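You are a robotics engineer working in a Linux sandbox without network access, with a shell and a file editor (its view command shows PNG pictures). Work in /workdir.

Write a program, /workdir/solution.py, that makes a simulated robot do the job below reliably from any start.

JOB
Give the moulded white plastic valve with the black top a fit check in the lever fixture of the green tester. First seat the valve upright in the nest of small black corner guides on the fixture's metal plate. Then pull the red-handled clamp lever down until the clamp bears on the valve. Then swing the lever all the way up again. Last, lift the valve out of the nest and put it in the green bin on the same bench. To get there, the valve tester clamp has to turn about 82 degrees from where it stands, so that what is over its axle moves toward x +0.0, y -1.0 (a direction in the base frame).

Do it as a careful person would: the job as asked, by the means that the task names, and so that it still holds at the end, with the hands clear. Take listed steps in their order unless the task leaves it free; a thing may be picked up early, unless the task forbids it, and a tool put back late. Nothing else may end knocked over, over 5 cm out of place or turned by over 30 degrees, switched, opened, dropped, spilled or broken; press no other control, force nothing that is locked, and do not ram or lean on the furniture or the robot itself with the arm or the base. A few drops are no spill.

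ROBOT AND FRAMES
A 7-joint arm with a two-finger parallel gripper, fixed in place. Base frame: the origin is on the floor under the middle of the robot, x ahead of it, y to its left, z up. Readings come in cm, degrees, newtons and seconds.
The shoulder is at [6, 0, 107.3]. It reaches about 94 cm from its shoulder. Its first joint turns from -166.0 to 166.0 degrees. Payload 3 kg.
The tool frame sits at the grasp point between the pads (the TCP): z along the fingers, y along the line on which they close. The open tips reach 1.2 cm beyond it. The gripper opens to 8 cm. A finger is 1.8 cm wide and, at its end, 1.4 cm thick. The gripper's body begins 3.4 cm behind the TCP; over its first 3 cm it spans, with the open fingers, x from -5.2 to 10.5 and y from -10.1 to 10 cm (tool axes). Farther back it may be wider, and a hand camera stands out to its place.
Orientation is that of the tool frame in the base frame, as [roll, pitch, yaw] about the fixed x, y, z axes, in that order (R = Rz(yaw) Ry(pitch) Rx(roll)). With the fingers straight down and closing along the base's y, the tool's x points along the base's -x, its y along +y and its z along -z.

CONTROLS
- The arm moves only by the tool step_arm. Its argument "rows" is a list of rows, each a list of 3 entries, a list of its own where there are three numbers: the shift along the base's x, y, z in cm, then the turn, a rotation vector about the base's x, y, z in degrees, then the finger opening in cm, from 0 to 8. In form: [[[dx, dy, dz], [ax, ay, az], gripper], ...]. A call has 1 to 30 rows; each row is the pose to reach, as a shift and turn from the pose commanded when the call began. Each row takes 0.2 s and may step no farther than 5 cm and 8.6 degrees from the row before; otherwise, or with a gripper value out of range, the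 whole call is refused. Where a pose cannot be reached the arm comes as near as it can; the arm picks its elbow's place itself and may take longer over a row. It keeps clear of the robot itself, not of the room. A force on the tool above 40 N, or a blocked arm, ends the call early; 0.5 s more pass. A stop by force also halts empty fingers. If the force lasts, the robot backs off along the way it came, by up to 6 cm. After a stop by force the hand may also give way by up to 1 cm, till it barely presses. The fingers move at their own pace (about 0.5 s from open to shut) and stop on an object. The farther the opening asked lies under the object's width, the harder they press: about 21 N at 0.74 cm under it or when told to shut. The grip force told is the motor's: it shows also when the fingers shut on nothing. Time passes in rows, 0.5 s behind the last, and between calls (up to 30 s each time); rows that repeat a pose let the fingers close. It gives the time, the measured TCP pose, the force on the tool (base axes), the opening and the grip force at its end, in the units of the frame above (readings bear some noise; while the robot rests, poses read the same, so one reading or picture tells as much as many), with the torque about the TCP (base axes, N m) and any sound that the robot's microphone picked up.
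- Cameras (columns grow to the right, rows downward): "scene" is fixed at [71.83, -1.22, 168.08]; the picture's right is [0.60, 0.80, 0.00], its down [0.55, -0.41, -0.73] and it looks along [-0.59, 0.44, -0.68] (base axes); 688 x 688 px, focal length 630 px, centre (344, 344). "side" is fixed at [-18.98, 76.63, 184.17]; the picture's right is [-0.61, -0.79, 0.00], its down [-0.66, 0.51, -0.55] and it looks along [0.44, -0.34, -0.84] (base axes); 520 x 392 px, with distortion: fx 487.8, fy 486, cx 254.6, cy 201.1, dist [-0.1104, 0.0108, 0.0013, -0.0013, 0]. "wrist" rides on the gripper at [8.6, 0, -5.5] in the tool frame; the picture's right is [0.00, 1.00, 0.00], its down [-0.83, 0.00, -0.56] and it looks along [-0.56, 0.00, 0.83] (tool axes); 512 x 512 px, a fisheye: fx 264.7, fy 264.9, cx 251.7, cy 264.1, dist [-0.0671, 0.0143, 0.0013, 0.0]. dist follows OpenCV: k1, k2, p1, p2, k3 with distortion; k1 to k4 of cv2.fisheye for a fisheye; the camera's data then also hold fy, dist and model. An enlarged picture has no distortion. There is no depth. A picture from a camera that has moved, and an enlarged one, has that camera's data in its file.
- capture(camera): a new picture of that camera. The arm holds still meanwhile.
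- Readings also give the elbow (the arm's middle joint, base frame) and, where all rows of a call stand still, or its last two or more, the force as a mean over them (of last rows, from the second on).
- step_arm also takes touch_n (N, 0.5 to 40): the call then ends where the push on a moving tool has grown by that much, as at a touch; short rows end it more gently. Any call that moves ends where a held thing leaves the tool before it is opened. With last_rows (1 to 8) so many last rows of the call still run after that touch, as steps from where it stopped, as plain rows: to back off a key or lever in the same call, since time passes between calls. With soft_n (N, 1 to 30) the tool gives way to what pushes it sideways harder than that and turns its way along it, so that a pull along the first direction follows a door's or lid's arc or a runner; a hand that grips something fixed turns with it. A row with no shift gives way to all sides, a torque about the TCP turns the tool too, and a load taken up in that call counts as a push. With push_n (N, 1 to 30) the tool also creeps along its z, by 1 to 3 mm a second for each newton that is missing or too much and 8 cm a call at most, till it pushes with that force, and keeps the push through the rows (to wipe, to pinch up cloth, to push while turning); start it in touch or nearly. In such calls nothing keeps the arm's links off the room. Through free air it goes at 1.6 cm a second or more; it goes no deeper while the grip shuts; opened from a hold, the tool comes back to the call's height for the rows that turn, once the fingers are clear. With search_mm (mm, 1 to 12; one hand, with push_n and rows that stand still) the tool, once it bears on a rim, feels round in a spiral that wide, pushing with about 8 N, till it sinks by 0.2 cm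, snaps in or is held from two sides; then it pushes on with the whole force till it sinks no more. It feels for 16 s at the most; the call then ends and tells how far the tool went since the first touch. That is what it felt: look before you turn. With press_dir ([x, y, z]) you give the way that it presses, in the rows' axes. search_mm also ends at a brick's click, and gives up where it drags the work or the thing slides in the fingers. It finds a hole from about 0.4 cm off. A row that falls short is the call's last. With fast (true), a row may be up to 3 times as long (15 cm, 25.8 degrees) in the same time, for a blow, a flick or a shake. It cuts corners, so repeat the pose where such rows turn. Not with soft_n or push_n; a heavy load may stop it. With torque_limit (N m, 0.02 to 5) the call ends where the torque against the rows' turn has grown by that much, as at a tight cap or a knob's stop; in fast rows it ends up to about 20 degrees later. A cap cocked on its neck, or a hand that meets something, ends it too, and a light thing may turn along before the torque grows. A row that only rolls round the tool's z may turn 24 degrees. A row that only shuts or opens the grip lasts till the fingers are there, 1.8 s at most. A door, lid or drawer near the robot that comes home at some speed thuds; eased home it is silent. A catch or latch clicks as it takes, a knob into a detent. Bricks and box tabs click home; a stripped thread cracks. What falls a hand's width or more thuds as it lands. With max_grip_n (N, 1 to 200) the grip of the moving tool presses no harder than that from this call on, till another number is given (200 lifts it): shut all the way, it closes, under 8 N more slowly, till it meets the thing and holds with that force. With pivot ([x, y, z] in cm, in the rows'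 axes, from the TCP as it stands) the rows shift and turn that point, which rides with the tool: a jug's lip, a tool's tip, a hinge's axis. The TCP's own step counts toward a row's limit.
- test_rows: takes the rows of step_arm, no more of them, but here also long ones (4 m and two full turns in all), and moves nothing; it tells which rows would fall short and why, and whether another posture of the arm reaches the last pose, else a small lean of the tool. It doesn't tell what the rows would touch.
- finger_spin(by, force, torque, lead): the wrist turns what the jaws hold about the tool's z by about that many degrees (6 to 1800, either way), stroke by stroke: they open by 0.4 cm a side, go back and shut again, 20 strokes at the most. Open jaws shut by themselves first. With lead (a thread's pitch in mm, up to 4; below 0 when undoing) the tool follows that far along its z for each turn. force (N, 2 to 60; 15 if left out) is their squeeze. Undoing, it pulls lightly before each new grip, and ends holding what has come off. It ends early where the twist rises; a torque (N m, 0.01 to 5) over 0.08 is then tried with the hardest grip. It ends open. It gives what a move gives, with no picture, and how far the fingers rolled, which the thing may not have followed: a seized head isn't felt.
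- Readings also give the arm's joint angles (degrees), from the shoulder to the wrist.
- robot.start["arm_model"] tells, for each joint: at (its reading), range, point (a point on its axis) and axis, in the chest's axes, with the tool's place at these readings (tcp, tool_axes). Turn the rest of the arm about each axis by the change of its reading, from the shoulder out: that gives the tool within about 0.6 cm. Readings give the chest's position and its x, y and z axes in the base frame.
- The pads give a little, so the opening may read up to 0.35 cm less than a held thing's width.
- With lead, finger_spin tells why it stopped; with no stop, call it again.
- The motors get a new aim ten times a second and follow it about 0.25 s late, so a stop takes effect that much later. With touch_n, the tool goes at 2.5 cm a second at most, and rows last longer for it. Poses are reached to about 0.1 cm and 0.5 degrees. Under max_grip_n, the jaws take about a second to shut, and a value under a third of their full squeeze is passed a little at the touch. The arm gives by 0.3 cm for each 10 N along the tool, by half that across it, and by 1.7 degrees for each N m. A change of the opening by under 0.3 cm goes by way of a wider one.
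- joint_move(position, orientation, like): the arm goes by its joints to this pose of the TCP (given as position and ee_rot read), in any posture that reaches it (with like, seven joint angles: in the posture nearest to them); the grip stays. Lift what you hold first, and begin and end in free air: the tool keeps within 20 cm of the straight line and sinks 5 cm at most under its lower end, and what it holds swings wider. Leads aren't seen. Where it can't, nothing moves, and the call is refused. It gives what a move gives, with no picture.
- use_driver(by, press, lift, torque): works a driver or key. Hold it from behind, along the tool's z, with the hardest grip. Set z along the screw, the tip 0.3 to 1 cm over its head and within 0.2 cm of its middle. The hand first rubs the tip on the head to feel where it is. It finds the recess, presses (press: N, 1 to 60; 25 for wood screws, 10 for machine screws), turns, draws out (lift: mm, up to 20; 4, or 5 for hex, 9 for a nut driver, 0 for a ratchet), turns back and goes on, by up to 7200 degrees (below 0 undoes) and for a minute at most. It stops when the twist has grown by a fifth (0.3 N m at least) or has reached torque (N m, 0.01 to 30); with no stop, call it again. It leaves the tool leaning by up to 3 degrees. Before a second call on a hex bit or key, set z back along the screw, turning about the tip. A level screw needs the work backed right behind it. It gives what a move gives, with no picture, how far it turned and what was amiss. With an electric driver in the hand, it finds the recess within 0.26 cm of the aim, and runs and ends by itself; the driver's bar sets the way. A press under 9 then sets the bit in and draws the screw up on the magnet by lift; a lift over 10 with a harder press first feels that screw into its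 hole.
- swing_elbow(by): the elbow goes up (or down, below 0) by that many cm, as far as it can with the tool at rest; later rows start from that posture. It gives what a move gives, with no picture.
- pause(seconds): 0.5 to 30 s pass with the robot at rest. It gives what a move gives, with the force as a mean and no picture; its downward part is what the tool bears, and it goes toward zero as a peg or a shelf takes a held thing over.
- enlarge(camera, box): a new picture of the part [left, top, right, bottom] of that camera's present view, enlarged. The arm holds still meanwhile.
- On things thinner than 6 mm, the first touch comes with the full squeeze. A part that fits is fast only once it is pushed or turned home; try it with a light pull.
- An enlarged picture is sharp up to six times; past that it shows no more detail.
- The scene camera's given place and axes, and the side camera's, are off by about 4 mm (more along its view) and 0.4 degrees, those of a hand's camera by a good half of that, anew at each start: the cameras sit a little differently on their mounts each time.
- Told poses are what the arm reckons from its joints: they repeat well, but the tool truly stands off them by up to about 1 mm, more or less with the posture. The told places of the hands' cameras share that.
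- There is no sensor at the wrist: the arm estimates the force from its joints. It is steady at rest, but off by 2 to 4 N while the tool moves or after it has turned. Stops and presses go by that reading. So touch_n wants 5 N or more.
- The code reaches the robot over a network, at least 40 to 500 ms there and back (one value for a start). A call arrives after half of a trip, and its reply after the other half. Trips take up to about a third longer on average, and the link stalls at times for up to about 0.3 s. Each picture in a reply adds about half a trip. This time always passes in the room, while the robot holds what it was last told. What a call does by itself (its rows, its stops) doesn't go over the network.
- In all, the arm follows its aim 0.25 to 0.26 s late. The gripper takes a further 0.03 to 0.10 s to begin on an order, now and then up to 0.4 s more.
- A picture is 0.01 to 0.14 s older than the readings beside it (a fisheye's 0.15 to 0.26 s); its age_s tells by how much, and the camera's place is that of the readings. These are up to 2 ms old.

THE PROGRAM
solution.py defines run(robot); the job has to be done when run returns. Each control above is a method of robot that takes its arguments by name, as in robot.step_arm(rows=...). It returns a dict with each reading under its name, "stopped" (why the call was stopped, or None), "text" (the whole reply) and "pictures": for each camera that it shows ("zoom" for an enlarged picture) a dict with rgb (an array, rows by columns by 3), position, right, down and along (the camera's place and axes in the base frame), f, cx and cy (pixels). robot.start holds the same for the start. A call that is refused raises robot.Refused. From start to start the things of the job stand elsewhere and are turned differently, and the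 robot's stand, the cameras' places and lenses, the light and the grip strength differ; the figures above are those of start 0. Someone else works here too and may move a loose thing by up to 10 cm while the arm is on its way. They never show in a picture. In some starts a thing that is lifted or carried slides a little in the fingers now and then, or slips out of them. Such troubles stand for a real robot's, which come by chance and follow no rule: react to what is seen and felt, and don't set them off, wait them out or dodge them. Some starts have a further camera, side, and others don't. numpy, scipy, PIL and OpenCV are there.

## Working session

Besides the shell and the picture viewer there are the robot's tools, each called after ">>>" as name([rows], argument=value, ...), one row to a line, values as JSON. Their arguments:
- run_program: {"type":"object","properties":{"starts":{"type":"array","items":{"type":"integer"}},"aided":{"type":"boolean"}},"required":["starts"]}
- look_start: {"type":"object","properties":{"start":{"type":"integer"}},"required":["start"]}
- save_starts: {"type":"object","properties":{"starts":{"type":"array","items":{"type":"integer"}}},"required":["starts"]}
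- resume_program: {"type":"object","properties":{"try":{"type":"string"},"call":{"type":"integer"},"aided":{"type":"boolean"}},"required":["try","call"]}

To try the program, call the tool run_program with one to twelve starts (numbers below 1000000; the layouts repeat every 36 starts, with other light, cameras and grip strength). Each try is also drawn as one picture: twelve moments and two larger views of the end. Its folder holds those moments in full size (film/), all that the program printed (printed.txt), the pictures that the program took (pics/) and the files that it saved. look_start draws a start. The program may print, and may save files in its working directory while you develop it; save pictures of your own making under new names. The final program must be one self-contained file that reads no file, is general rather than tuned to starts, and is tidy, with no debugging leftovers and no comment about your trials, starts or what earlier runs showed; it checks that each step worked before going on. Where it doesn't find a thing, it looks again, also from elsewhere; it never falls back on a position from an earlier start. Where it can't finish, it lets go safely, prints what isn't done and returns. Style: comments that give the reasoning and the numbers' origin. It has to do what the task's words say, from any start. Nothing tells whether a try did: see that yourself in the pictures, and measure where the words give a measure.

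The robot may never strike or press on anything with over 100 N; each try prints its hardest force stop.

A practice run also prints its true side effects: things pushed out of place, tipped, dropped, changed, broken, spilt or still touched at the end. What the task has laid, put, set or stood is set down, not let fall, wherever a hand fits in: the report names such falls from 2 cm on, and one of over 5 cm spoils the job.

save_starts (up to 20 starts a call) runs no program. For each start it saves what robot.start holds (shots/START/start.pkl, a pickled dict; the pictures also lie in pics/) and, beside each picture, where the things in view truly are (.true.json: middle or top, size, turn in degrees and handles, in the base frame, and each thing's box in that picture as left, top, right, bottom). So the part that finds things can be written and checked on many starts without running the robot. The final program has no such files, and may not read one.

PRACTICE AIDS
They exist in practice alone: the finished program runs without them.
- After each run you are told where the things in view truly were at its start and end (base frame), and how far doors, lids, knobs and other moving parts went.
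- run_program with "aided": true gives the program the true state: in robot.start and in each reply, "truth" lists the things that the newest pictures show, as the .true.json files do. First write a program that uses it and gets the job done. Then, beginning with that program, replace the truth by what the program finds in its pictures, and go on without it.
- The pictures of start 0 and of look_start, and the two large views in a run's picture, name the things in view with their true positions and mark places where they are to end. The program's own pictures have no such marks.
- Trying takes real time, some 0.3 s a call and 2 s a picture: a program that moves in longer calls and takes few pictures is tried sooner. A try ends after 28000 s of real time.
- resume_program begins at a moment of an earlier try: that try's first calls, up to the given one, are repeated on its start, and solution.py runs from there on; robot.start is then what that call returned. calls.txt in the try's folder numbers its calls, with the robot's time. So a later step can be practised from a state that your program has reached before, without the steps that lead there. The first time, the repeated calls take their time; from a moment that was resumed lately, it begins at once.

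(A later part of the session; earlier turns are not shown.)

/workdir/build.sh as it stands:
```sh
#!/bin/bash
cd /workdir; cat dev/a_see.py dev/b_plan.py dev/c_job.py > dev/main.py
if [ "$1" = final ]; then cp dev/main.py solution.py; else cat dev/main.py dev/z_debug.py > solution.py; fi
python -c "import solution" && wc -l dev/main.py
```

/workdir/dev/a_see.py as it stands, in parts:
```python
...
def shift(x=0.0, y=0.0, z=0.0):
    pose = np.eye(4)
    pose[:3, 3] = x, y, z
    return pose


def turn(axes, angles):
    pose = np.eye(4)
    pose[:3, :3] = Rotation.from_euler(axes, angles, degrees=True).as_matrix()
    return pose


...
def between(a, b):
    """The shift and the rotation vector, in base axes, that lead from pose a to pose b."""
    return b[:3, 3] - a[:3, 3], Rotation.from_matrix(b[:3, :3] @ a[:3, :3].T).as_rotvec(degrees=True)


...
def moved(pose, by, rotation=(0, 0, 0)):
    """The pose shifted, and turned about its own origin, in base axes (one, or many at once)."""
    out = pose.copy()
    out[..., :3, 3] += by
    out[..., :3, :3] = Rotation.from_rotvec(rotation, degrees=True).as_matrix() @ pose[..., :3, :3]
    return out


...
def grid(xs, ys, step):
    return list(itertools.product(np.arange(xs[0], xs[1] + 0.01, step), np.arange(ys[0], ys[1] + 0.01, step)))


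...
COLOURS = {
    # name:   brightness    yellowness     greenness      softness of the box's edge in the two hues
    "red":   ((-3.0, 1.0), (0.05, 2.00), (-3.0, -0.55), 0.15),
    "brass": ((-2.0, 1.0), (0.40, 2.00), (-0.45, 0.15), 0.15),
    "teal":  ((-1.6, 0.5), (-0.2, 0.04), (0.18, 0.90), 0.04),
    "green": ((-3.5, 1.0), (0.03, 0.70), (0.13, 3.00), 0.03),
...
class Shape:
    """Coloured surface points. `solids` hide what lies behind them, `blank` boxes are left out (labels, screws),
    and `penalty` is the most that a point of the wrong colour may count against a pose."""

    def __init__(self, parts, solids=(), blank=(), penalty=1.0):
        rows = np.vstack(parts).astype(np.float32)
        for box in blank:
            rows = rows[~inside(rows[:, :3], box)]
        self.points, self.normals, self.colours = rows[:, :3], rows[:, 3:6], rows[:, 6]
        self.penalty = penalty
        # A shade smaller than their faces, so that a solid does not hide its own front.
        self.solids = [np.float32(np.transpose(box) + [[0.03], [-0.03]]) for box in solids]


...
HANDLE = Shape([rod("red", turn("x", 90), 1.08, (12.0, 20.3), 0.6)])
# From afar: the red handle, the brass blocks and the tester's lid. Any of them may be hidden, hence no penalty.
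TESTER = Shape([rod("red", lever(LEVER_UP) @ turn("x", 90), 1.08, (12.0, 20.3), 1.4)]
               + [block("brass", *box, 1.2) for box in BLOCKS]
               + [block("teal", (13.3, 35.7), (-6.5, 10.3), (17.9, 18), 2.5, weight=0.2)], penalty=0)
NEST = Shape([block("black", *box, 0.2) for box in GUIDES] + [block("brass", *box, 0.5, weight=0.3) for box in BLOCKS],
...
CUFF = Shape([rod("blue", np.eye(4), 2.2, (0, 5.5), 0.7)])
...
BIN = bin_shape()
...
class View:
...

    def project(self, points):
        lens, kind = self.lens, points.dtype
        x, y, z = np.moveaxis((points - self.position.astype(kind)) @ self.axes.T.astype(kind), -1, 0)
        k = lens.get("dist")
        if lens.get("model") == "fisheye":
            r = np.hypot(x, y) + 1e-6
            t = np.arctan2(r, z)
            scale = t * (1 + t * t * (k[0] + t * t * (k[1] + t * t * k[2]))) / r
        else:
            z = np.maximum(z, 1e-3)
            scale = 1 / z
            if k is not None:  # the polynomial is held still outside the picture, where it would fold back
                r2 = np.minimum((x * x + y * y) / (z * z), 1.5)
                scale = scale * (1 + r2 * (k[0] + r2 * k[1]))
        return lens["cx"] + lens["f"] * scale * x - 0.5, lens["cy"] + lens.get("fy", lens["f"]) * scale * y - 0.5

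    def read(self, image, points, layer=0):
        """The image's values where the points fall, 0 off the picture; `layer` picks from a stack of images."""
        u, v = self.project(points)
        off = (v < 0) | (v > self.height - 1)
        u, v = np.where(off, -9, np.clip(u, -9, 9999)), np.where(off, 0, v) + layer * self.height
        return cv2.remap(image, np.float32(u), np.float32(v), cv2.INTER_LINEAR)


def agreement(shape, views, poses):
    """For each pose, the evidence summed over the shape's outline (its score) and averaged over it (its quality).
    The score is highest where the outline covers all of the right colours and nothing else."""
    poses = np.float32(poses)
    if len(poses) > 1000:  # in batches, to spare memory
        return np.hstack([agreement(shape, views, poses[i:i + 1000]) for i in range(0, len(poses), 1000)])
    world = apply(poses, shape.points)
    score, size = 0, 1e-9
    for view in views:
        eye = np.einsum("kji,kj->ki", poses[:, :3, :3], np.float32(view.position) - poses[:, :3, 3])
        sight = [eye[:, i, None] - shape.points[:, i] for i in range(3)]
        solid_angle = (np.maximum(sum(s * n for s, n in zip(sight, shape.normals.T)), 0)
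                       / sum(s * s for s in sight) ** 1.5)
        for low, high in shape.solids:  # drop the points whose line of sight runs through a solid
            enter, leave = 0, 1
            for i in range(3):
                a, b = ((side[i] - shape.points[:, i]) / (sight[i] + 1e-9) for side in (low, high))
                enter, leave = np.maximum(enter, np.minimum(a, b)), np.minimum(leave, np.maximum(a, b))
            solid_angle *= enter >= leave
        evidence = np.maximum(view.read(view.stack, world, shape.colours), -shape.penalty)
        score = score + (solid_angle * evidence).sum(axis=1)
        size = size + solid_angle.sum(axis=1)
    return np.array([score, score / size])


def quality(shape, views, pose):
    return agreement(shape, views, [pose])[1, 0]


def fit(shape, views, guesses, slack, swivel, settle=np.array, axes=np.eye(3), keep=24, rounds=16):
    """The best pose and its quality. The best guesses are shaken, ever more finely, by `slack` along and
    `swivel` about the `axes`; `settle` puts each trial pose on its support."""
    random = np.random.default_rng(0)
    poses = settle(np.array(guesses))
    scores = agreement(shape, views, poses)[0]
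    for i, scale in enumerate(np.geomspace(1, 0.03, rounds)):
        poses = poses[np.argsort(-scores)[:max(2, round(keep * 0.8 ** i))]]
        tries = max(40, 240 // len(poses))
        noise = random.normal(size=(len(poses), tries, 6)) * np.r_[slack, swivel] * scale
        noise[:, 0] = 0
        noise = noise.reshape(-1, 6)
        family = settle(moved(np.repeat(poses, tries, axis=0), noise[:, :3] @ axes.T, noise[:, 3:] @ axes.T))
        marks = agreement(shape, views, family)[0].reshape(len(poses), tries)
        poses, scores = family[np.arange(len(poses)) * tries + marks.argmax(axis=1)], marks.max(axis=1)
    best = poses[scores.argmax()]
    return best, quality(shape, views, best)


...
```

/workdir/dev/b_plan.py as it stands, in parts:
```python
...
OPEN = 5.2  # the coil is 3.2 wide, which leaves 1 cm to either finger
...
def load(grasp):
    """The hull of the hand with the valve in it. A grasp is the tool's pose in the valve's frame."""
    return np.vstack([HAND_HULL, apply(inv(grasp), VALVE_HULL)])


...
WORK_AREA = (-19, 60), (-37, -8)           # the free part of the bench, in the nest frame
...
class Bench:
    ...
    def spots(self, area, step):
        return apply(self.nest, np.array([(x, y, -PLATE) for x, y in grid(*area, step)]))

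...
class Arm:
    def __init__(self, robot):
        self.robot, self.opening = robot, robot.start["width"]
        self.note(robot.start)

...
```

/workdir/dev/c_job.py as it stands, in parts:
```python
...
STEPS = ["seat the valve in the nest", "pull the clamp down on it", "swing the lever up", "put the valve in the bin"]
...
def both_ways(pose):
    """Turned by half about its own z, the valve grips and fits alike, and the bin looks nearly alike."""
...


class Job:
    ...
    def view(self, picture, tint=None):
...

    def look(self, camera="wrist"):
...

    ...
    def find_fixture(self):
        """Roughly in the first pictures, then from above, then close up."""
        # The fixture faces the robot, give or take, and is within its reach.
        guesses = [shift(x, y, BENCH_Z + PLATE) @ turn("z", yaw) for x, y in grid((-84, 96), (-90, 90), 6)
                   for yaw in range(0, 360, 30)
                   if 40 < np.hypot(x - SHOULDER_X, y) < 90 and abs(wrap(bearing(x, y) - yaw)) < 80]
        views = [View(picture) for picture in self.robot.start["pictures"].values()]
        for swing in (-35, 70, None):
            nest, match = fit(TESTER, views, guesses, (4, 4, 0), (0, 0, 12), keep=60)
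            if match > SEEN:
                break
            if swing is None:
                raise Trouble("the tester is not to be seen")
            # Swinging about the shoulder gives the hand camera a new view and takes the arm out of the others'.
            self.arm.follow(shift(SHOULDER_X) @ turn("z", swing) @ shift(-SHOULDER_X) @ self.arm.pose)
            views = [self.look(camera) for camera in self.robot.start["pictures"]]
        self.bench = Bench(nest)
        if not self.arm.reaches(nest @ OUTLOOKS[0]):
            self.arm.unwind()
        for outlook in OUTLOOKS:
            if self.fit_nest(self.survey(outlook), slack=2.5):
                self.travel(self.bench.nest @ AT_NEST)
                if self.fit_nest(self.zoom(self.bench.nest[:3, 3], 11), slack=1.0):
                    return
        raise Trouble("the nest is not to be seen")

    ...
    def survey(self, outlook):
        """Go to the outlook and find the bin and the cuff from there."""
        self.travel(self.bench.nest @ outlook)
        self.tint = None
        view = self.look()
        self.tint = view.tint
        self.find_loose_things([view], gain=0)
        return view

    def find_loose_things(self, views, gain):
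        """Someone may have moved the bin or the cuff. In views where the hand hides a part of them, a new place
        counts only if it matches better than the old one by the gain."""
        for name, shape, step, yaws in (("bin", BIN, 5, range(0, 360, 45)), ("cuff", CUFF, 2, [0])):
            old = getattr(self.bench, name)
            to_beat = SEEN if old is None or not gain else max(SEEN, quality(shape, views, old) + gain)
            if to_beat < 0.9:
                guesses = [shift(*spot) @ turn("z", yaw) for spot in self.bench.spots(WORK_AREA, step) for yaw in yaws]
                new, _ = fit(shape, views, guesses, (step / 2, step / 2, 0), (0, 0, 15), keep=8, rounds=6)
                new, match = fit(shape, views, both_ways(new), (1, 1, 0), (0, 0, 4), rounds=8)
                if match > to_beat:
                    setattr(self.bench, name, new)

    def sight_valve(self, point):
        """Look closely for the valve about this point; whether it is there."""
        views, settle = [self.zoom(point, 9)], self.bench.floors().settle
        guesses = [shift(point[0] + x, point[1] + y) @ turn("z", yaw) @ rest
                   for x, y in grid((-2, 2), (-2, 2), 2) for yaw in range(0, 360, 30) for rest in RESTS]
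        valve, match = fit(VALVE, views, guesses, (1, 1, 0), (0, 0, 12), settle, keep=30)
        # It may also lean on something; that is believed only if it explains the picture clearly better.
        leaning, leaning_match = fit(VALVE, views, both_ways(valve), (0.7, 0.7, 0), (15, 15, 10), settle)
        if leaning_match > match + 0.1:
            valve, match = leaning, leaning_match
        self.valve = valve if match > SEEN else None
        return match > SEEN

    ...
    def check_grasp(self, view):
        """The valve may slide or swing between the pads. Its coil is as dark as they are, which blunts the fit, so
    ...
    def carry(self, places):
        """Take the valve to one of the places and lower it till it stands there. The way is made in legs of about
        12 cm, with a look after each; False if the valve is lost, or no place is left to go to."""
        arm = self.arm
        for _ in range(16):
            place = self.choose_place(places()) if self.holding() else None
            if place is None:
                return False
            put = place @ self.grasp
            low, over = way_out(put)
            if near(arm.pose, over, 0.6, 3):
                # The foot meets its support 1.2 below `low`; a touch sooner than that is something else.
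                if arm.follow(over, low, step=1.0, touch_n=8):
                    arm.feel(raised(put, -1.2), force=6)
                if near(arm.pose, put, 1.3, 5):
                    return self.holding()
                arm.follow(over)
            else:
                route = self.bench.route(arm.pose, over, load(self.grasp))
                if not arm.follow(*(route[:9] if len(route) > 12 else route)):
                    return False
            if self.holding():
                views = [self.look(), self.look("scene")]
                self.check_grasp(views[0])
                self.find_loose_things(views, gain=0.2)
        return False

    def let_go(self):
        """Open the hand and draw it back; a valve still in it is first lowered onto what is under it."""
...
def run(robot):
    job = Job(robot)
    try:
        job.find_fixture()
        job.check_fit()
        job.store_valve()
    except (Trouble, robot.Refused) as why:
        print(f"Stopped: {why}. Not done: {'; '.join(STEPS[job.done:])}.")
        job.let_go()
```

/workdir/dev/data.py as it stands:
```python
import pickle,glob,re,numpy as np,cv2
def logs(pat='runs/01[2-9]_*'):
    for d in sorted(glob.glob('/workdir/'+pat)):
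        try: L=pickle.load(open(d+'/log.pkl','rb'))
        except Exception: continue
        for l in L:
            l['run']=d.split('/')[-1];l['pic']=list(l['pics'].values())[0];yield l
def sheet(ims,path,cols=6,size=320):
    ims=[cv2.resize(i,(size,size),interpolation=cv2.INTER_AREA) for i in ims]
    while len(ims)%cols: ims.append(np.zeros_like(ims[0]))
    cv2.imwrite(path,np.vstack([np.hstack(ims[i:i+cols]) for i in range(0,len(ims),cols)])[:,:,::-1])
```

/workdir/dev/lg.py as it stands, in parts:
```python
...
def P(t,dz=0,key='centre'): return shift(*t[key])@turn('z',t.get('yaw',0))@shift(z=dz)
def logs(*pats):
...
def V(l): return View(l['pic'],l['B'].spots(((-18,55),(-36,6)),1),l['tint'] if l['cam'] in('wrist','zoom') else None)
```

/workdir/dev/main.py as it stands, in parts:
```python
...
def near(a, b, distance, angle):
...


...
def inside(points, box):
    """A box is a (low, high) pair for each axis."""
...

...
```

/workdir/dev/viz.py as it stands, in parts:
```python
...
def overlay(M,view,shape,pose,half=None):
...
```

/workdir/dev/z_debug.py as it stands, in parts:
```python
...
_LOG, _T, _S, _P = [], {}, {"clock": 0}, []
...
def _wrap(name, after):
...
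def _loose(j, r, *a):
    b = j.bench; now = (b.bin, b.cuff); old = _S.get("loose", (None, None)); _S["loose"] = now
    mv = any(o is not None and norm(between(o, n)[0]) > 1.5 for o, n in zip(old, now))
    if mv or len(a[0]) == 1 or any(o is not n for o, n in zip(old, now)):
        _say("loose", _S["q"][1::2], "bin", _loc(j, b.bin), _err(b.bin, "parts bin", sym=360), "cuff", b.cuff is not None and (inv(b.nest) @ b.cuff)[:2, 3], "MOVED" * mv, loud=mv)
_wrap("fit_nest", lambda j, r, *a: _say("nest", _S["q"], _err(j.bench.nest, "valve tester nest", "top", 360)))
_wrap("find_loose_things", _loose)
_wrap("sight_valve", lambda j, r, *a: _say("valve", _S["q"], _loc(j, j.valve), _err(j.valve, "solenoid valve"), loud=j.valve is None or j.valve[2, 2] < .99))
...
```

```bash
cd /workdir && python - <<'E'
import re
def sub(path, old, new):
    s=open(path).read(); assert s.count(old)==1,(path,old,s.count(old)); open(path,'w').write(s.replace(old,new))
sub('dev/b_plan.py','self.robot, self.opening = robot, robot.start["width"]','self.robot, self.opening = robot, OPEN')
sub('dev/a_see.py','''def agreement(shape, views, poses):
    """For each pose, the evidence summed over the shape's outline (its score) and averaged over it (its quality).
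    The score is highest where the outline covers all of the right colours and nothing else."""
    poses = np.float32(poses)
    if len(poses) > 1000:  # in batches, to spare memory
        return np.hstack([agreement(shape, views, poses[i:i + 1000]) for i in range(0, len(poses), 1000)])
''','''def agreement(shape, views, poses, penalty=1.0):
    """For each pose, the evidence summed over the shape's outline (its score) and averaged over it (its quality).
    The score is highest where the outline covers all of the right colours and nothing else. `penalty` is the most
    that a point of the wrong colour may count against it: 0 for a thing that may be partly hidden."""
    poses = np.float32(poses)
    if len(poses) > 1000:  # in batches, to spare memory
        return np.hstack([agreement(shape, views, poses[i:i + 1000], penalty) for i in range(0, len(poses), 1000)])
''')
sub('dev/a_see.py','-shape.penalty)','-penalty)')
sub('dev/a_see.py','''def quality(shape, views, pose):
    return agreement(shape, views, [pose])[1, 0]


def fit(shape, views, guesses, slack, swivel, settle=np.array, axes=np.eye(3), keep=24, rounds=16):''','''def fit(shape, views, guesses, slack, swivel, settle=np.array, axes=np.eye(3), keep=24, rounds=16, penalty=1.0):''')
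sub('dev/a_see.py','scores = agreement(shape, views, poses)[0]','scores = agreement(shape, views, poses, penalty)[0]')
sub('dev/a_see.py','agreement(shape, views, family)[0]','agreement(shape, views, family, penalty)[0]')
sub('dev/a_see.py','return best, quality(shape, views, best)','return best, agreement(shape, views, [best], penalty)[1, 0]')
sub('dev/a_see.py','''    """Coloured surface points. `solids` hide what lies behind them, `blank` boxes are left out (labels, screws),
    and `penalty` is the most that a point of the wrong colour may count against a pose."""

    def __init__(self, parts, solids=(), blank=(), penalty=1.0):''','''    """Coloured surface points. `solids` hide what lies behind them; `blank` boxes are left out (labels, seams)."""

    def __init__(self, parts, solids=(), blank=()):''')
sub('dev/a_see.py','        self.penalty = penalty\n','')
sub('dev/a_see.py',"# From afar: the red handle, the brass blocks and the tester's lid. Any of them may be hidden, hence no penalty.","# From afar: the red handle, the brass blocks and the tester's lid.")
sub('dev/a_see.py','weight=0.2)], penalty=0)','weight=0.2)])')
sub('dev/c_job.py','(0, 0, 12), keep=60)','(0, 0, 12), keep=60, penalty=0)')
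s=open('dev/c_job.py').read()
a=s.index('    def find_loose_things'); b=s.index('    def sight_valve')
s=s[:a]+'''    def find_loose_things(self, view):
        """From above, where nothing hides them. A thing that is out of view keeps the place where it was last seen."""
        for name, shape, step, yaws in (("bin", BIN, 5, range(0, 360, 45)), ("cuff", CUFF, 2, [0])):
            guesses = [shift(*spot) @ turn("z", yaw) for spot in self.bench.spots(WORK_AREA, step) for yaw in yaws]
            pose, _ = fit(shape, [view], guesses, (step / 2, step / 2, 0), (0, 0, 15), keep=8, rounds=6)
            pose, match = fit(shape, [view], both_ways(pose), (1, 1, 0), (0, 0, 4), rounds=8)
            if match > 0.5:
                setattr(self.bench, name, pose)

    def track_loose_things(self, views):
        """Someone may push the bin or the cuff by up to 10 cm. On the way the arm hides much of them, so a missing
        part proves nothing: a thing has moved only if a third more of its colour is found at another place."""
        for name, shape in (("bin", BIN), ("cuff", CUFF)):
            old = getattr(self.bench, name)
            if old is not None:
                guesses = [moved(old, (x, y, 0)) for x, y in grid((-10, 10), (-10, 10), 2.5) if np.hypot(x, y) < 11]
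                new, match = fit(shape, views, guesses, (1.2, 1.2, 0), (0, 0, 4), keep=4, rounds=8)
                before, after = agreement(shape, views, [old, new], penalty=0)[0]
                if match > 0.5 and after > 1.33 * before:
                    setattr(self.bench, name, new)

'''+s[b:]
s=s.replace('self.find_loose_things([view], gain=0)','self.find_loose_things(view)').replace('self.find_loose_things(views, gain=0.2)','self.track_loose_things(views)')
s=s.replace('''{'; '.join(STEPS[job.done:])}.")
        job.let_go()''','''{'; '.join(STEPS[job.done:])}.")
        if job.arm.opening < OPEN:
            job.let_go()''')
open('dev/c_job.py','w').write(s)
sub('dev/z_debug.py','''    if mv or len(a[0]) == 1 or''','''    if mv or isinstance(a[0], View) or''')
sub('dev/z_debug.py','''_S["q"][1::2], "bin"''','''_S["q"], "bin"''')
sub('dev/z_debug.py','''_wrap("find_loose_things", _loose)''','''_wrap("find_loose_things", _loose); _wrap("track_loose_things", _loose)''')
E
./build.sh; cat > dev/e10.py <<'E'
from lg import *
import copy
prev=None
for l in logs(*sys.argv[1:]):
    if l['tag']!='carry': continue
    if l['cam']=='wrist': prev=l; continue
    views=[V(prev),V(l)]
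    T=l['T']; out=[]
    for name,shape,key,dz in(('bin',BIN,'parts bin',-3),('cuff',CUFF,'hose cuff',-2.75)):
        G=P(T[key],dz) if key in T else getattr(l['B'],name)
        if G is None: continue
        for D in((0,0,0),(2,0,0),(0,-4,0),(-5,5,0)):
            j=Job.__new__(Job);j.bench=copy.copy(l['B']);j.bench.bin=j.bench.cuff=None;old=moved(G,D);setattr(j.bench,name,old)
            j.track_loose_things(views);n=getattr(j.bench,name);d,r=between(G,n)
            out.append('%s%4.1f/%2.0f'%('*' if n is not old else ' ',norm(d),norm(r)*(name=='bin')))
        out.append('|')
    print(l['run'],round(l['clock']),(inv(P(T['parts bin']))@l['tool'])[:2,3].round(),' '.join(out))
E
cd dev; time python e10.py '016*' '018*'
```

```text
960 dev/main.py
016_start24 40 [-15.  35.]   0.0/ 0   2.0/ 0   4.0/ 0   7.1/ 0 |   0.0/ 0   2.0/ 0 * 0.3/ 0 * 0.4/ 0 |
016_start24 76 [-14.  32.]   0.0/ 0   2.0/ 0   4.0/ 0   7.1/ 0 |   0.0/ 0 * 0.2/ 0 * 0.2/ 0 * 0.2/ 0 |
016_start24 81 [-11.  34.]   0.0/ 0   2.0/ 0   4.0/ 0   7.1/ 0 |   0.0/ 0   2.0/ 0   4.0/ 0   7.1/ 0 |
016_start24 87 [-8. 36.]   0.0/ 0   2.0/ 0   4.0/ 0   7.1/ 0 |   0.0/ 0   2.0/ 0   4.0/ 0   7.1/ 0 |
016_start24 92 [-6. 38.]   0.0/ 0   2.0/ 0 * 0.6/ 1   7.1/ 0 |   0.0/ 0   2.0/ 0   4.0/ 0   7.1/ 0 |
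016_start24 97 [-3. 40.]   0.0/ 0   2.0/ 0   4.0/ 0   7.1/ 0 |   0.0/ 0   2.0/ 0   4.0/ 0   7.1/ 0 |
016_start24 103 [ 0. 43.]   0.0/ 0   2.0/ 0   4.0/ 0   7.1/ 0 |   0.0/ 0   2.0/ 0   4.0/ 0   7.1/ 0 |
016_start24 196 [-8. 37.]   0.0/ 0   2.0/ 0   4.0/ 0   7.1/ 0 |   0.0/ 0   2.0/ 0   4.0/ 0   7.1/ 0 |
016_start24 201 [-6. 25.]   0.0/ 0   2.0/ 0   4.0/ 0   7.1/ 0 |   0.0/ 0   2.0/ 0   4.0/ 0   7.1/ 0 |
016_start24 206 [-4. 13.]   0.0/ 0   2.0/ 0 * 0.2/ 0 * 0.2/ 0 |   0.0/ 0   2.0/ 0   4.0/ 0   7.1/ 0 |
016_start24 211 [-2.  0.]   0.0/ 0   2.0/ 0   4.0/ 0 * 0.8/ 0 |   0.0/ 0   2.0/ 0   4.0/ 0   7.1/ 0 |
016_start79 54 [-36.   5.]   0.0/ 0   2.0/ 0   4.0/ 0   7.1/ 0 |   0.0/ 0   2.0/ 0   4.0/ 0   7.1/ 0 |
016_start79 59 [-35.  13.]   0.0/ 0   2.0/ 0   4.0/ 0   7.1/ 0 |   0.0/ 0   2.0/ 0   4.0/ 0   7.1/ 0 |
016_start79 276 [-33.   2.]   0.0/ 0   2.0/ 0   4.0/ 0   7.1/ 0 |   0.0/ 0   2.0/ 0   4.0/ 0   7.1/ 0 |
016_start79 283 [-21.   1.]   0.0/ 0   2.0/ 0   4.0/ 0   7.1/ 0 |   0.0/ 0   2.0/ 0   4.0/ 0   7.1/ 0 |
016_start79 290 [-9.  0.]   0.0/ 0   2.0/ 0   4.0/ 0 * 0.4/ 1 |   0.0/ 0   2.0/ 0   4.0/ 0   7.1/ 0 |
016_start79 295 [-1.  0.]   0.0/ 0   2.0/ 0   4.0/ 0 * 0.5/ 1 |   0.0/ 0   2.0/ 0   4.0/ 0   7.1/ 0 |
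018_start21 78 [12. 25.]   0.0/ 0   2.0/ 0   4.0/ 0 * 0.8/ 0 |   0.0/ 0 * 0.3/ 0 * 0.4/ 0 * 0.3/ 0 |
018_start21 83 [21. 17.]   0.0/ 0   2.0/ 0   4.0/ 0   7.1/ 0 |   0.0/ 0   2.0/ 0   4.0/ 0   7.1/ 0 |
018_start21 88 [29.  9.]   0.0/ 0   2.0/ 0   4.0/ 0   7.1/ 0 |   0.0/ 0   2.0/ 0   4.0/ 0   7.1/ 0 |
018_start21 185 [19. 13.]   0.0/ 0   2.0/ 0   4.0/ 0   7.1/ 0 |   0.0/ 0   2.0/ 0   4.0/ 0   7.1/ 0 |
018_start21 190 [9. 7.]   0.0/ 0   2.0/ 0 * 0.1/ 0   7.1/ 0 |   0.0/ 0   2.0/ 0   4.0/ 0   7.1/ 0 |
018_start21 196 [0. 0.]   0.0/ 0 * 0.8/ 0 * 0.4/ 0 * 0.4/ 0 |   0.0/ 0   2.0/ 0   4.0/ 0   7.1/ 0 |
018_start33 38 [-13. -34.]   0.0/ 0   2.0/ 0   4.0/ 0   7.1/ 0 |   0.0/ 0   2.0/ 0   4.0/ 0   7.1/ 0 |
018_start33 43 [-25. -34.]   0.0/ 0   2.0/ 0   4.0/ 0   7.1/ 0 |   0.0/ 0   2.0/ 0   4.0/ 0   7.1/ 0 |
018_start33 137 [-14. -36.]   0.0/ 0   2.0/ 0   4.0/ 0   7.1/ 0 |   0.0/ 0   2.0/ 0   4.0/ 0   7.1/ 0 |
018_start33 142 [ -9. -25.]   0.0/ 0   2.0/ 0   4.0/ 0   7.1/ 0 |   0.0/ 0   2.0/ 0   4.0/ 0   7.1/ 0 |
018_start33 146 [ -5. -14.]   0.0/ 0   2.0/ 0 * 0.2/ 1   7.1/ 0 |   0.0/ 0   2.0/ 0   4.0/ 0   7.1/ 0 |
018_start33 151 [-1. -4.]   0.0/ 0   2.0/ 0 * 0.1/ 0 * 0.1/ 0 |   0.0/ 0   2.0/ 0   4.0/ 0   7.1/ 0 |
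018_start33 154 [ 0. -0.]   0.0/ 0   2.0/ 0 * 0.1/ 1   7.1/ 0 |   0.0/ 0   2.0/ 0   4.0/ 0   7.1/ 0 |
018_start4 41 [-21.  -8.]   0.0/ 0   2.0/ 0   4.0/ 0   7.1/ 0 |   0.0/ 0 * 0.3/ 0 * 0.3/ 0 * 0.3/ 0 |
018_start4 46 [-23.   4.]   0.0/ 0   2.0/ 0   4.0/ 0   7.1/ 0 |   0.0/ 0   2.0/ 0   4.0/ 0   7.1/ 0 |
018_start4 51 [-24.  11.]   0.0/ 0   2.0/ 0   4.0/ 0   7.1/ 0 |   0.0/ 0   2.0/ 0   4.0/ 0   7.1/ 0 |
018_start4 170 [-12.   1.]   0.0/ 0   2.0/ 0 * 1.5/ 0   7.1/ 0 |   0.0/ 0   2.0/ 0   4.0/ 0   7.1/ 0 |
018_start4 176 [ 0. -0.]   0.0/ 0   2.0/ 0   4.0/ 0   7.1/ 0 |   0.0/ 0   2.0/ 0   4.0/ 0   7.1/ 0 |
018_start71 62 [18. 41.]   0.0/ 0   2.0/ 0   4.0/ 0   7.1/ 0 |   0.0/ 0   2.0/ 0   4.0/ 0   7.1/ 0 |
018_start71 68 [25. 36.]   0.0/ 0   2.0/ 0   4.0/ 0   7.1/ 0 |   0.0/ 0 * 0.4/ 0 * 0.4/ 0 * 0.4/ 0 |
018_start71 74 [31. 30.]   0.0/ 0   2.0/ 0   4.0/ 0   7.1/ 0 |   0.0/ 0   2.0/ 0   4.0/ 0   7.1/ 0 |
018_start71 81 [39. 24.]   0.0/ 0   2.0/ 0   4.0/ 0   7.1/ 0 |   0.0/ 0   2.0/ 0   4.0/ 0   7.1/ 0 |
018_start71 188 [28. 28.]   0.0/ 0   2.0/ 0   4.0/ 0   7.1/ 0 |   0.0/ 0   2.0/ 0   4.0/ 0   7.1/ 0 |
018_start71 195 [17. 23.]   0.0/ 0   2.0/ 0   4.0/ 0   7.1/ 0 |   0.0/ 0   2.0/ 0   4.0/ 0   7.1/ 0 |
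018_start71 201 [ 5. 22.]   0.0/ 0   2.0/ 0   4.0/ 0   7.1/ 0 |   0.0/ 0   2.0/ 0   4.0/ 0   7.1/ 0 |
018_start71 207 [ 2. 12.]   0.0/ 0   2.0/ 0   4.0/ 0   7.1/ 0 |   0.0/ 0   2.0/ 0   4.0/ 0   7.1/ 0 |
018_start71 214 [ 0. -0.]   0.0/ 0   2.0/ 0   4.0/ 0 * 0.8/ 0 |   0.0/ 0   2.0/ 0   4.0/ 0   7.1/ 0 |
real	1m10.829s
user	1m11.371s
sys	0m1.697s
```

```bash
cd /workdir && python - <<'E'
def sub(path, old, new):
    s=open(path).read(); assert s.count(old)==1,(path,old,s.count(old)); open(path,'w').write(s.replace(old,new))
s=open('dev/c_job.py').read()
a=s.index('    def track_loose_things'); b=s.index('    def sight_valve')
s=s[:a]+'''    def track_loose_things(self, view):
        """Someone may push the bin or the cuff by up to 10 cm. On the way only parts of them are in view, so a new
        place must show 500 pixels of the thing's colour and little else, and score a quarter more than the old one."""
        for name, shape in (("bin", BIN), ("cuff", CUFF)):
            old = getattr(self.bench, name)
            if old is not None:
                guesses = [moved(old, (x, y, 0)) for x, y in grid((-10, 10), (-10, 10), 2.5) if np.hypot(x, y) < 11]
                new, _ = fit(shape, [view], guesses, (1.2, 1.2, 0), (0, 0, 3), keep=4, rounds=6)
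                before, after = agreement(shape, [view], [old, new])[0]
                colour = agreement(shape, [view], [new], penalty=0)[0, 0]
                if after > max(500 / view.lens["f"] ** 2, 0.8 * colour, 1.25 * before):
                    setattr(self.bench, name, new)

'''+s[b:]
s=s.replace('''                views = [self.look(), self.look("scene")]
                self.check_grasp(views[0])
                self.track_loose_things(views)
''','''                close, wide = self.look(), self.look("scene")
                self.check_grasp(close)
                self.track_loose_things(close.without_hand())
                self.track_loose_things(wide)
''')
open('dev/c_job.py','w').write(s)
sub('dev/a_see.py','''    def project(self, points):''','''    def without_hand(self):
        """The hand camera's view with no evidence on the palm at its bottom and the fingers in its middle."""
        v, u = np.indices((self.height, self.width))
        right, down = (u - self.lens["cx"]) / self.lens["f"], (v - self.lens["cy"]) / self.lens["f"]
        self.stack *= np.tile(down < np.where(abs(right) < 0.47, -0.07, 0.42), (len(COLOURS), 1))
        return self

    def project(self, points):''')
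sub('dev/e10.py','j.track_loose_things(views)','[j.track_loose_things(v) for v in views]')
sub('dev/e10.py','views=[V(prev),V(l)]','views=[V(prev).without_hand(),V(l)]')
sub('dev/z_debug.py','isinstance(a[0], View)','len(_S["q"]) == 4')
E
./build.sh; cd dev; time python e10.py '016*' '018*'
```

```text
969 dev/main.py
016_start24 40 [-15.  35.]   0.0/ 0   2.0/ 0   4.0/ 0   7.1/ 0 | * 0.4/ 0 * 0.4/ 0 * 0.4/ 0 * 0.4/ 0 |
016_start24 76 [-14.  32.]   0.0/ 0   2.0/ 0   4.0/ 0   7.1/ 0 | * 0.4/ 0 * 0.4/ 0 * 0.4/ 0 * 0.4/ 0 |
016_start24 81 [-11.  34.]   0.0/ 0   2.0/ 0   4.0/ 0   7.1/ 0 | * 0.4/ 0 * 0.3/ 0 * 0.4/ 0 * 0.4/ 0 |
016_start24 87 [-8. 36.]   0.0/ 0   2.0/ 0   4.0/ 0   7.1/ 0 | * 0.3/ 0 * 0.4/ 0 * 0.4/ 0 * 0.3/ 0 |
016_start24 92 [-6. 38.]   0.0/ 0   2.0/ 0 * 0.7/ 1 * 0.7/ 1 | * 0.4/ 0 * 0.4/ 0 * 0.4/ 0 * 0.4/ 0 |
016_start24 97 [-3. 40.]   0.0/ 0   2.0/ 0   4.0/ 0   7.1/ 0 | * 0.4/ 0 * 0.4/ 0 * 0.4/ 0 * 0.4/ 0 |
016_start24 103 [ 0. 43.]   0.0/ 0   2.0/ 0   4.0/ 0   7.1/ 0 | * 0.4/ 0 * 0.4/ 0 * 0.4/ 0 * 0.4/ 0 |
016_start24 196 [-8. 37.]   0.0/ 0   2.0/ 0   4.0/ 0   7.1/ 0 | * 0.4/ 0 * 0.4/ 0 * 0.4/ 0 *18.8/ 0 |
016_start24 201 [-6. 25.]   0.0/ 0 * 0.1/ 1 * 0.2/ 1 * 0.1/ 1 | * 0.4/ 0 * 0.4/ 0 * 0.4/ 0 * 0.4/ 0 |
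016_start24 206 [-4. 13.]   0.0/ 0   2.0/ 0 * 0.2/ 0 * 0.2/ 0 | * 0.4/ 0 * 0.4/ 0 * 0.4/ 0 * 0.4/ 0 |
016_start24 211 [-2.  0.]   0.0/ 0 * 1.6/ 0 * 1.5/ 0   7.1/ 0 | * 0.4/ 0 * 0.4/ 0 * 0.4/ 0 * 0.4/ 0 |
016_start79 54 [-36.   5.]   0.0/ 0 * 1.5/ 0 * 1.5/ 0 * 1.5/ 0 | * 2.2/ 0 * 2.4/ 0 * 2.3/ 0 * 2.2/ 0 |
016_start79 59 [-35.  13.]   0.0/ 0 * 1.5/ 0 * 1.5/ 0 * 1.5/ 0 | * 2.3/ 0 * 2.4/ 0 * 2.3/ 0 * 2.3/ 0 |
016_start79 276 [-33.   2.]   0.0/ 0 * 1.4/ 1 * 1.4/ 0 * 1.4/ 1 | * 2.4/ 0 * 2.4/ 0 * 2.3/ 0 * 2.4/ 0 |
016_start79 283 [-21.   1.]   0.0/ 0 * 1.5/ 0 * 1.5/ 0 * 1.4/ 0 | * 2.3/ 0 * 2.4/ 0 * 2.3/ 0 * 2.3/ 0 |
016_start79 290 [-9.  0.]   0.0/ 0 * 0.4/ 1 * 1.4/ 0 * 0.7/ 2 | * 2.4/ 0 * 2.4/ 0 * 2.3/ 0 * 2.4/ 0 |
016_start79 295 [-1.  0.] * 0.5/ 0 * 0.5/ 0 * 0.5/ 1 * 0.5/ 0 | * 2.4/ 0 * 2.4/ 0 * 2.3/ 0 * 2.4/ 0 |
018_start21 78 [12. 25.] * 1.4/ 0 * 1.4/ 0 * 1.4/ 0 * 1.4/ 0 | * 7.6/ 0 * 7.6/ 0 * 7.4/ 0 * 7.6/ 0 |
018_start21 83 [21. 17.] * 0.4/ 0 * 0.4/ 0 * 0.4/ 0 * 0.4/ 0 | * 2.6/ 0 * 2.2/ 0 * 2.2/ 0 * 2.6/ 0 |
018_start21 88 [29.  9.]   0.0/ 0 * 1.4/ 0 * 1.4/ 0 * 1.4/ 0 | * 2.2/ 0 * 2.2/ 0 * 2.2/ 0   7.1/ 0 |
018_start21 185 [19. 13.]   0.0/ 0 * 1.4/ 0 * 1.4/ 0 * 1.4/ 0 | * 2.6/ 0 * 2.5/ 0 * 2.2/ 0 * 2.6/ 0 |
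018_start21 190 [9. 7.]   0.0/ 0 * 1.4/ 0 * 0.1/ 0 * 0.2/ 0 | * 2.2/ 0 * 2.2/ 0 * 2.2/ 0   7.1/ 0 |
018_start21 196 [0. 0.]   0.0/ 0 * 0.5/ 0 * 0.5/ 0 * 0.5/ 0 | * 2.2/ 0 * 2.2/ 0 * 2.2/ 0   7.1/ 0 |
018_start33 38 [-13. -34.] * 0.6/ 0 * 0.7/ 1 * 0.8/ 1 * 0.7/ 1 | * 0.7/ 0 * 0.7/ 0 * 0.7/ 0 * 0.7/ 0 |
018_start33 43 [-25. -34.]   0.0/ 0   2.0/ 0   4.0/ 0   7.1/ 0 | * 0.8/ 0 * 0.8/ 0 * 0.7/ 0 * 0.8/ 0 |
018_start33 137 [-14. -36.]   0.0/ 0   2.0/ 0   4.0/ 0   7.1/ 0 | * 0.7/ 0 * 0.7/ 0 * 0.7/ 0 * 0.7/ 0 |
018_start33 142 [ -9. -25.] * 0.3/ 2 * 0.4/ 2 * 0.5/ 4 * 0.4/ 2 | * 0.7/ 0 * 0.7/ 0 * 0.7/ 0 * 0.7/ 0 |
018_start33 146 [ -5. -14.]   0.0/ 0 * 0.2/ 1 * 0.1/ 1 * 0.2/ 1 | * 0.8/ 0 * 0.8/ 0 * 0.8/ 0 * 0.8/ 0 |
018_start33 151 [-1. -4.]   0.0/ 0 * 0.0/ 1 * 0.0/ 1 * 0.0/ 1 | * 0.8/ 0 * 0.8/ 0 * 0.8/ 0 * 0.8/ 0 |
018_start33 154 [ 0. -0.]   0.0/ 0 * 0.2/ 1 * 0.1/ 1 * 0.2/ 1 | * 0.8/ 0 * 0.8/ 0 * 0.8/ 0 * 0.8/ 0 |
018_start4 41 [-21.  -8.] * 4.4/ 1   2.0/ 0 * 4.5/ 1 * 4.3/ 2 | * 0.5/ 0 * 0.5/ 0 * 0.5/ 0 * 0.5/ 0 |
018_start4 46 [-23.   4.]   0.0/ 0 * 0.6/ 1 * 0.3/ 2 * 0.4/ 2 | * 0.5/ 0 * 0.4/ 0 * 0.5/ 0 * 0.5/ 0 |
018_start4 51 [-24.  11.]   0.0/ 0 * 0.3/ 0 * 0.3/ 0 * 0.3/ 0 | * 0.4/ 0 * 0.4/ 0 * 0.5/ 0 * 0.4/ 0 |
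018_start4 170 [-12.   1.]   0.0/ 0   2.0/ 0 * 2.4/ 1 * 1.6/ 1 | * 0.5/ 0 * 0.4/ 0 * 0.4/ 0 * 0.5/ 0 |
018_start4 176 [ 0. -0.] * 0.7/ 2 * 0.7/ 0 * 0.7/ 2 * 0.7/ 2 | * 0.4/ 0 * 0.4/ 0 * 0.4/ 0 * 0.4/ 0 |
018_start71 62 [18. 41.]   0.0/ 0 * 0.4/ 1 * 0.4/ 1 * 0.4/ 1 |   0.0/ 0   2.0/ 0   4.0/ 0 *17.4/ 0 |
018_start71 68 [25. 36.]   0.0/ 0 * 0.4/ 1 * 0.4/ 1 * 0.4/ 1 |   0.0/ 0 * 0.5/ 0 * 0.4/ 0 * 0.4/ 0 |
018_start71 74 [31. 30.]   0.0/ 0 * 0.4/ 1 * 0.4/ 1 * 0.4/ 1 | * 1.0/ 0 * 1.0/ 0 * 1.0/ 0 * 1.0/ 0 |
018_start71 81 [39. 24.]   0.0/ 0 * 0.4/ 1 * 0.4/ 1 * 0.4/ 1 | * 1.0/ 0 * 1.0/ 0 * 1.0/ 0 * 1.0/ 0 |
018_start71 188 [28. 28.]   0.0/ 0 * 0.4/ 1 * 0.4/ 1 * 0.4/ 1 |   0.0/ 0 * 1.0/ 0 * 1.0/ 0 * 1.0/ 0 |
018_start71 195 [17. 23.] * 0.4/ 1 * 0.4/ 1 * 0.4/ 1 * 0.4/ 1 | *15.6/ 0   2.0/ 0   4.0/ 0 *18.0/ 0 |
018_start71 201 [ 5. 22.] * 0.6/ 0 * 0.6/ 0 * 0.6/ 0 * 0.6/ 0 | * 1.0/ 0 * 1.0/ 0 * 1.0/ 0 * 1.0/ 0 |
018_start71 207 [ 2. 12.] * 0.4/ 1 * 0.4/ 1 * 0.4/ 1 * 0.4/ 1 | * 1.1/ 0 * 1.0/ 0 * 1.0/ 0 * 1.0/ 0 |
018_start71 214 [ 0. -0.] * 4.1/ 0 * 0.8/ 0 * 0.8/ 0 * 4.1/ 0 | * 1.0/ 0 * 1.0/ 0 * 1.0/ 0 * 1.0/ 0 |
real	1m2.506s
user	1m3.072s
sys	0m1.158s
```

```bash
cd /workdir/dev && cat > e11.py <<'E'
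from lg import *
import pickle
rng=np.random.default_rng(1); R=[]
for l in logs(*sys.argv[1:]):
    if l['tag']!='carry': continue
    v=V(l); v=v.without_hand() if l['cam']=='wrist' else v
    T=l['T']
    for name,shape,key,dz in(('bin',BIN,'parts bin',-3),('cuff',CUFF,'hose cuff',-2.75)):
        if key not in T: continue
        G=P(T[key],dz)
        for mag in(0,4,8):
            a=rng.uniform(0,6.28);old=moved(G,np.r_[mag*np.cos(a),mag*np.sin(a),0]+np.r_[rng.normal(size=2)*.3,0])
            guesses=[moved(old,(x,y,0)) for x,y in grid((-10,10),(-10,10),2.5) if np.hypot(x,y)<11]
            new,_=fit(shape,[v],guesses,(1.2,1.2,0),(0,0,3),keep=4,rounds=6)
            b,af=agreement(shape,[v],[old,new])[0];cb,c=agreement(shape,[v],[old,new],0)[0]
            R.append(dict(run=l['run'],t=l['clock'],cam=l['cam'],name=name,mag=mag,shift=norm(between(old,new)[0]),err=norm(between(G,new)[0]),b=b,a=af,c=c,cb=cb,px=af*v.lens['f']**2,d=norm((G[:3,3]-l['tool'][:3,3])[:2]),at=(inv(l['B'].nest)@new)[:2,3]))
pickle.dump(R,open('/tmp/R.pkl','wb'))
for r in R:
    if r['err']>2.6 and r['a']>0.7*r['c'] and r['px']>300 and r['a']>1.2*r['b']:
        print(r['run'],round(r['t']),r['cam'],r['name'],r['mag'],'shift %.1f err %.1f b/a %.2f cb/c %.2f pur %.2f px %d d %d'%(r['shift'],r['err'],r['b']/r['a'],r['cb']/r['c'],r['a']/r['c'],r['px'],r['d']),r['at'].round())
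E
python e11.py '016*' '018*'
```

```text
016_start24 196 wrist cuff 8 shift 11.1 err 18.9 b/a 0.00 cb/c 0.00 pur 0.84 px 663 d 22 [-21. -12.]
018_start21 78 scene cuff 0 shift 7.4 err 7.5 b/a 0.47 cb/c 0.76 pur 0.98 px 767 d 10 [-23. -31.]
018_start21 78 scene cuff 4 shift 6.6 err 7.6 b/a -0.49 cb/c 0.31 pur 0.98 px 766 d 10 [-23. -31.]
018_start21 78 scene cuff 8 shift 11.8 err 7.5 b/a -0.99 cb/c 0.03 pur 0.98 px 766 d 10 [-23. -31.]
018_start21 83 wrist cuff 0 shift 15.6 err 15.4 b/a 0.00 cb/c 0.00 pur 0.89 px 1928 d 19 [-22. -10.]
018_start21 83 wrist cuff 4 shift 10.8 err 15.0 b/a 0.00 cb/c 0.00 pur 0.79 px 1933 d 19 [-21. -11.]
018_start21 83 wrist cuff 8 shift 9.2 err 14.6 b/a 0.00 cb/c 0.00 pur 0.81 px 1934 d 19 [-21. -11.]
018_start21 185 wrist cuff 0 shift 12.3 err 12.0 b/a 0.00 cb/c 0.00 pur 0.88 px 662 d 22 [-22. -14.]
018_start21 185 wrist cuff 4 shift 12.2 err 12.0 b/a 0.00 cb/c 0.00 pur 0.87 px 664 d 22 [-22. -14.]
018_start4 41 wrist bin 0 shift 4.1 err 4.5 b/a 0.79 cb/c 1.01 pur 0.95 px 10252 d 22 [ 11. -23.]
018_start4 41 wrist bin 4 shift 4.0 err 4.4 b/a 0.66 cb/c 0.97 pur 0.95 px 10269 d 22 [ 11. -23.]
018_start4 41 wrist bin 8 shift 3.7 err 4.4 b/a 0.81 cb/c 0.80 pur 0.95 px 10267 d 22 [ 11. -23.]
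018_start71 62 scene cuff 4 shift 14.5 err 17.2 b/a -1.52 cb/c 0.00 pur 0.96 px 513 d 7 [-23. -15.]
018_start71 195 scene cuff 0 shift 14.5 err 15.0 b/a -1.58 cb/c 0.00 pur 0.95 px 507 d 24 [-23. -18.]
018_start71 195 scene cuff 4 shift 14.5 err 12.8 b/a -1.61 cb/c 0.00 pur 0.92 px 482 d 24 [-23. -21.]
018_start71 207 scene cuff 8 shift 11.1 err 18.3 b/a -1.33 cb/c 0.10 pur 0.95 px 512 d 38 [-23. -14.]
018_start71 214 wrist bin 4 shift 5.0 err 6.1 b/a 0.54 cb/c 0.74 pur 1.00 px 87315 d 0 [ 31. -30.]
```

```bash
cd /workdir/dev && cat > e12.py <<'E'
from lg import *
R=pickle.load(open('/tmp/R.pkl','rb'))
for ratio in(.75,.85,.9):
  ok=lambda r:r['shift']>3 and r['a']>.8*r['c'] and r['px']>500 and r['cb']<ratio*r['c'] and inside(r['at'],WORK_AREA)
  for name in('bin','cuff'):
    for cam in('wrist','scene'):
        out=[]
        for mag in(0,4,8):
            for lo,hi in((0,16),(16,99)):
                S=[r for r in R if (r['name'],r['cam'],r['mag'])==(name,cam,mag) and lo<=r['d']<hi]
                A=[r for r in S if ok(r)]
                out.append('%d%s:%d/%d(%d)'%(mag,'nf'[lo>0],len(A),len(S),sum(r['err']>2.6 for r in A)))
        print(ratio,name,cam,' '.join(out))
ims=[]
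for l in logs('018_start71','018_start4','016_start24'):
    if l['tag']=='carry' and l['cam']=='wrist' and (l['run'][-2:],round(l['clock'])) in(('71',214),('t4',176),('24',211),('t4',170)):
        ims+=overlay(M,V(l),BIN,P(l['T']['parts bin'],-3))
sheet(ims,'/workdir/o.png',4,330)
E
python e12.py
```

```text
0.75 bin wrist 0n:0/13(0) 0f:0/31(0) 4n:9/13(1) 4f:7/31(0) 8n:11/13(0) 8f:9/31(0)
0.75 bin scene 0n:0/13(0) 0f:0/31(0) 4n:2/13(0) 4f:9/31(0) 8n:3/13(0) 8f:16/31(0)
0.75 cuff wrist 0n:0/6(0) 0f:0/38(0) 4n:5/6(0) 4f:2/38(0) 8n:5/6(0) 8f:2/38(0)
0.75 cuff scene 0n:0/6(0) 0f:0/38(0) 4n:3/6(0) 4f:32/38(0) 8n:3/6(0) 8f:31/38(0)
0.85 bin wrist 0n:0/13(0) 0f:0/31(0) 4n:9/13(1) 4f:9/31(0) 8n:12/13(0) 8f:12/31(1)
0.85 bin scene 0n:0/13(0) 0f:0/31(0) 4n:2/13(0) 4f:14/31(0) 8n:3/13(0) 8f:16/31(0)
0.85 cuff wrist 0n:0/6(0) 0f:0/38(0) 4n:5/6(0) 4f:2/38(0) 8n:5/6(0) 8f:2/38(0)
0.85 cuff scene 0n:0/6(0) 0f:0/38(0) 4n:3/6(0) 4f:32/38(0) 8n:3/6(0) 8f:31/38(0)
0.9 bin wrist 0n:0/13(0) 0f:0/31(0) 4n:10/13(1) 4f:9/31(0) 8n:12/13(0) 8f:12/31(1)
0.9 bin scene 0n:0/13(0) 0f:0/31(0) 4n:2/13(0) 4f:14/31(0) 8n:3/13(0) 8f:16/31(0)
0.9 cuff wrist 0n:0/6(0) 0f:0/38(0) 4n:5/6(0) 4f:2/38(0) 8n:5/6(0) 8f:2/38(0)
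0.9 cuff scene 0n:0/6(0) 0f:0/38(0) 4n:3/6(0) 4f:32/38(0) 8n:3/6(0) 8f:31/38(0)
```

View /workdir/o.png

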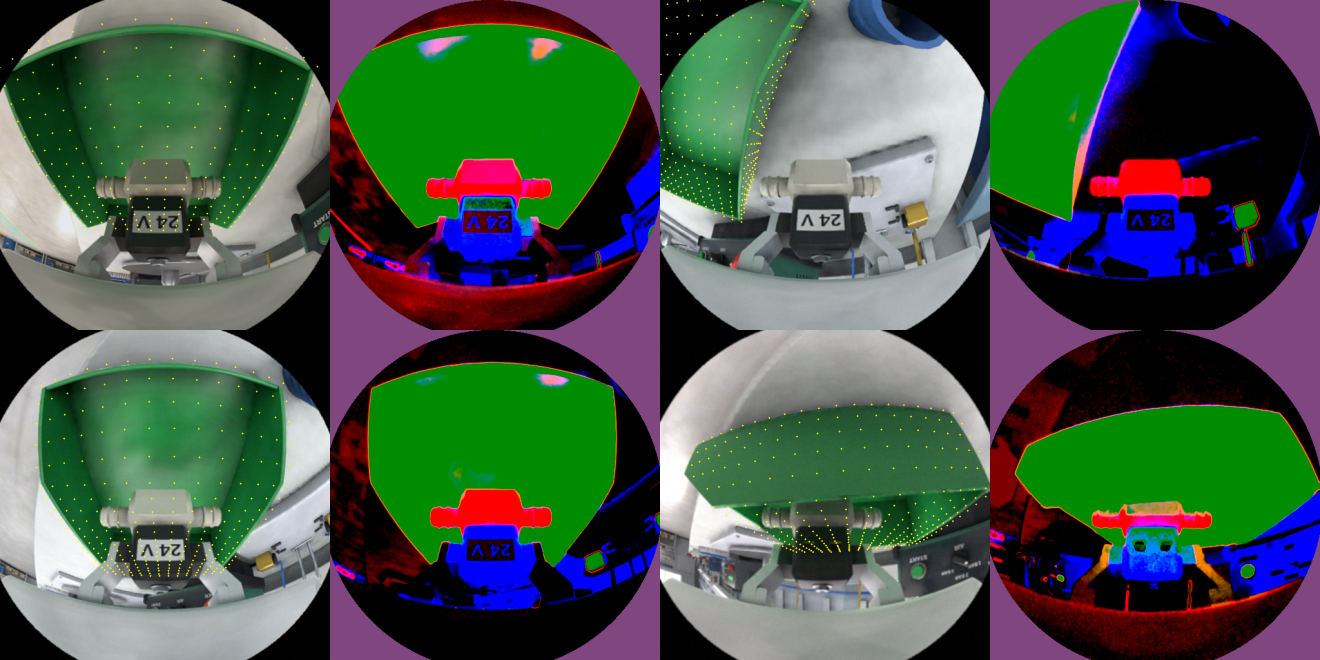

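```bash
cd /workdir && python - <<'E'
s=open('dev/c_job.py').read()
a=s.index('    def track_loose_things'); b=s.index('    def sight_valve')
s=s[:a]+'''    def track_loose_things(self, view):
        """Someone may push the bin or the cuff by up to 10 cm. On the way only parts of them are in view, so a new
        place must show 500 pixels of the thing's colour, little else, and a quarter more of it than the old place.
        A shift under 3 may be the scene camera's own error."""
        for name, shape in (("bin", BIN), ("cuff", CUFF)):
            old = getattr(self.bench, name)
            if old is None:
                continue
            guesses = [moved(old, (x, y, 0)) for x, y in grid((-10, 10), (-10, 10), 2.5) if np.hypot(x, y) < 11]
            new, _ = fit(shape, [view], guesses, (1.2, 1.2, 0), (0, 0, 3), keep=4, rounds=6)
            score = agreement(shape, [view], [new])[0, 0]
            before, after = agreement(shape, [view], [old, new], penalty=0)[0]
            if (score > max(500 / view.lens["f"] ** 2, 0.8 * after) and after > 1.25 * before
                    and not near(old, new, 3, 180) and inside((inv(self.bench.nest) @ new)[:2, 3], WORK_AREA)):
                setattr(self.bench, name, new)

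'''+s[b:]
open('dev/c_job.py','w').write(s)
E
./build.sh
```

```text
972 dev/main.py
```

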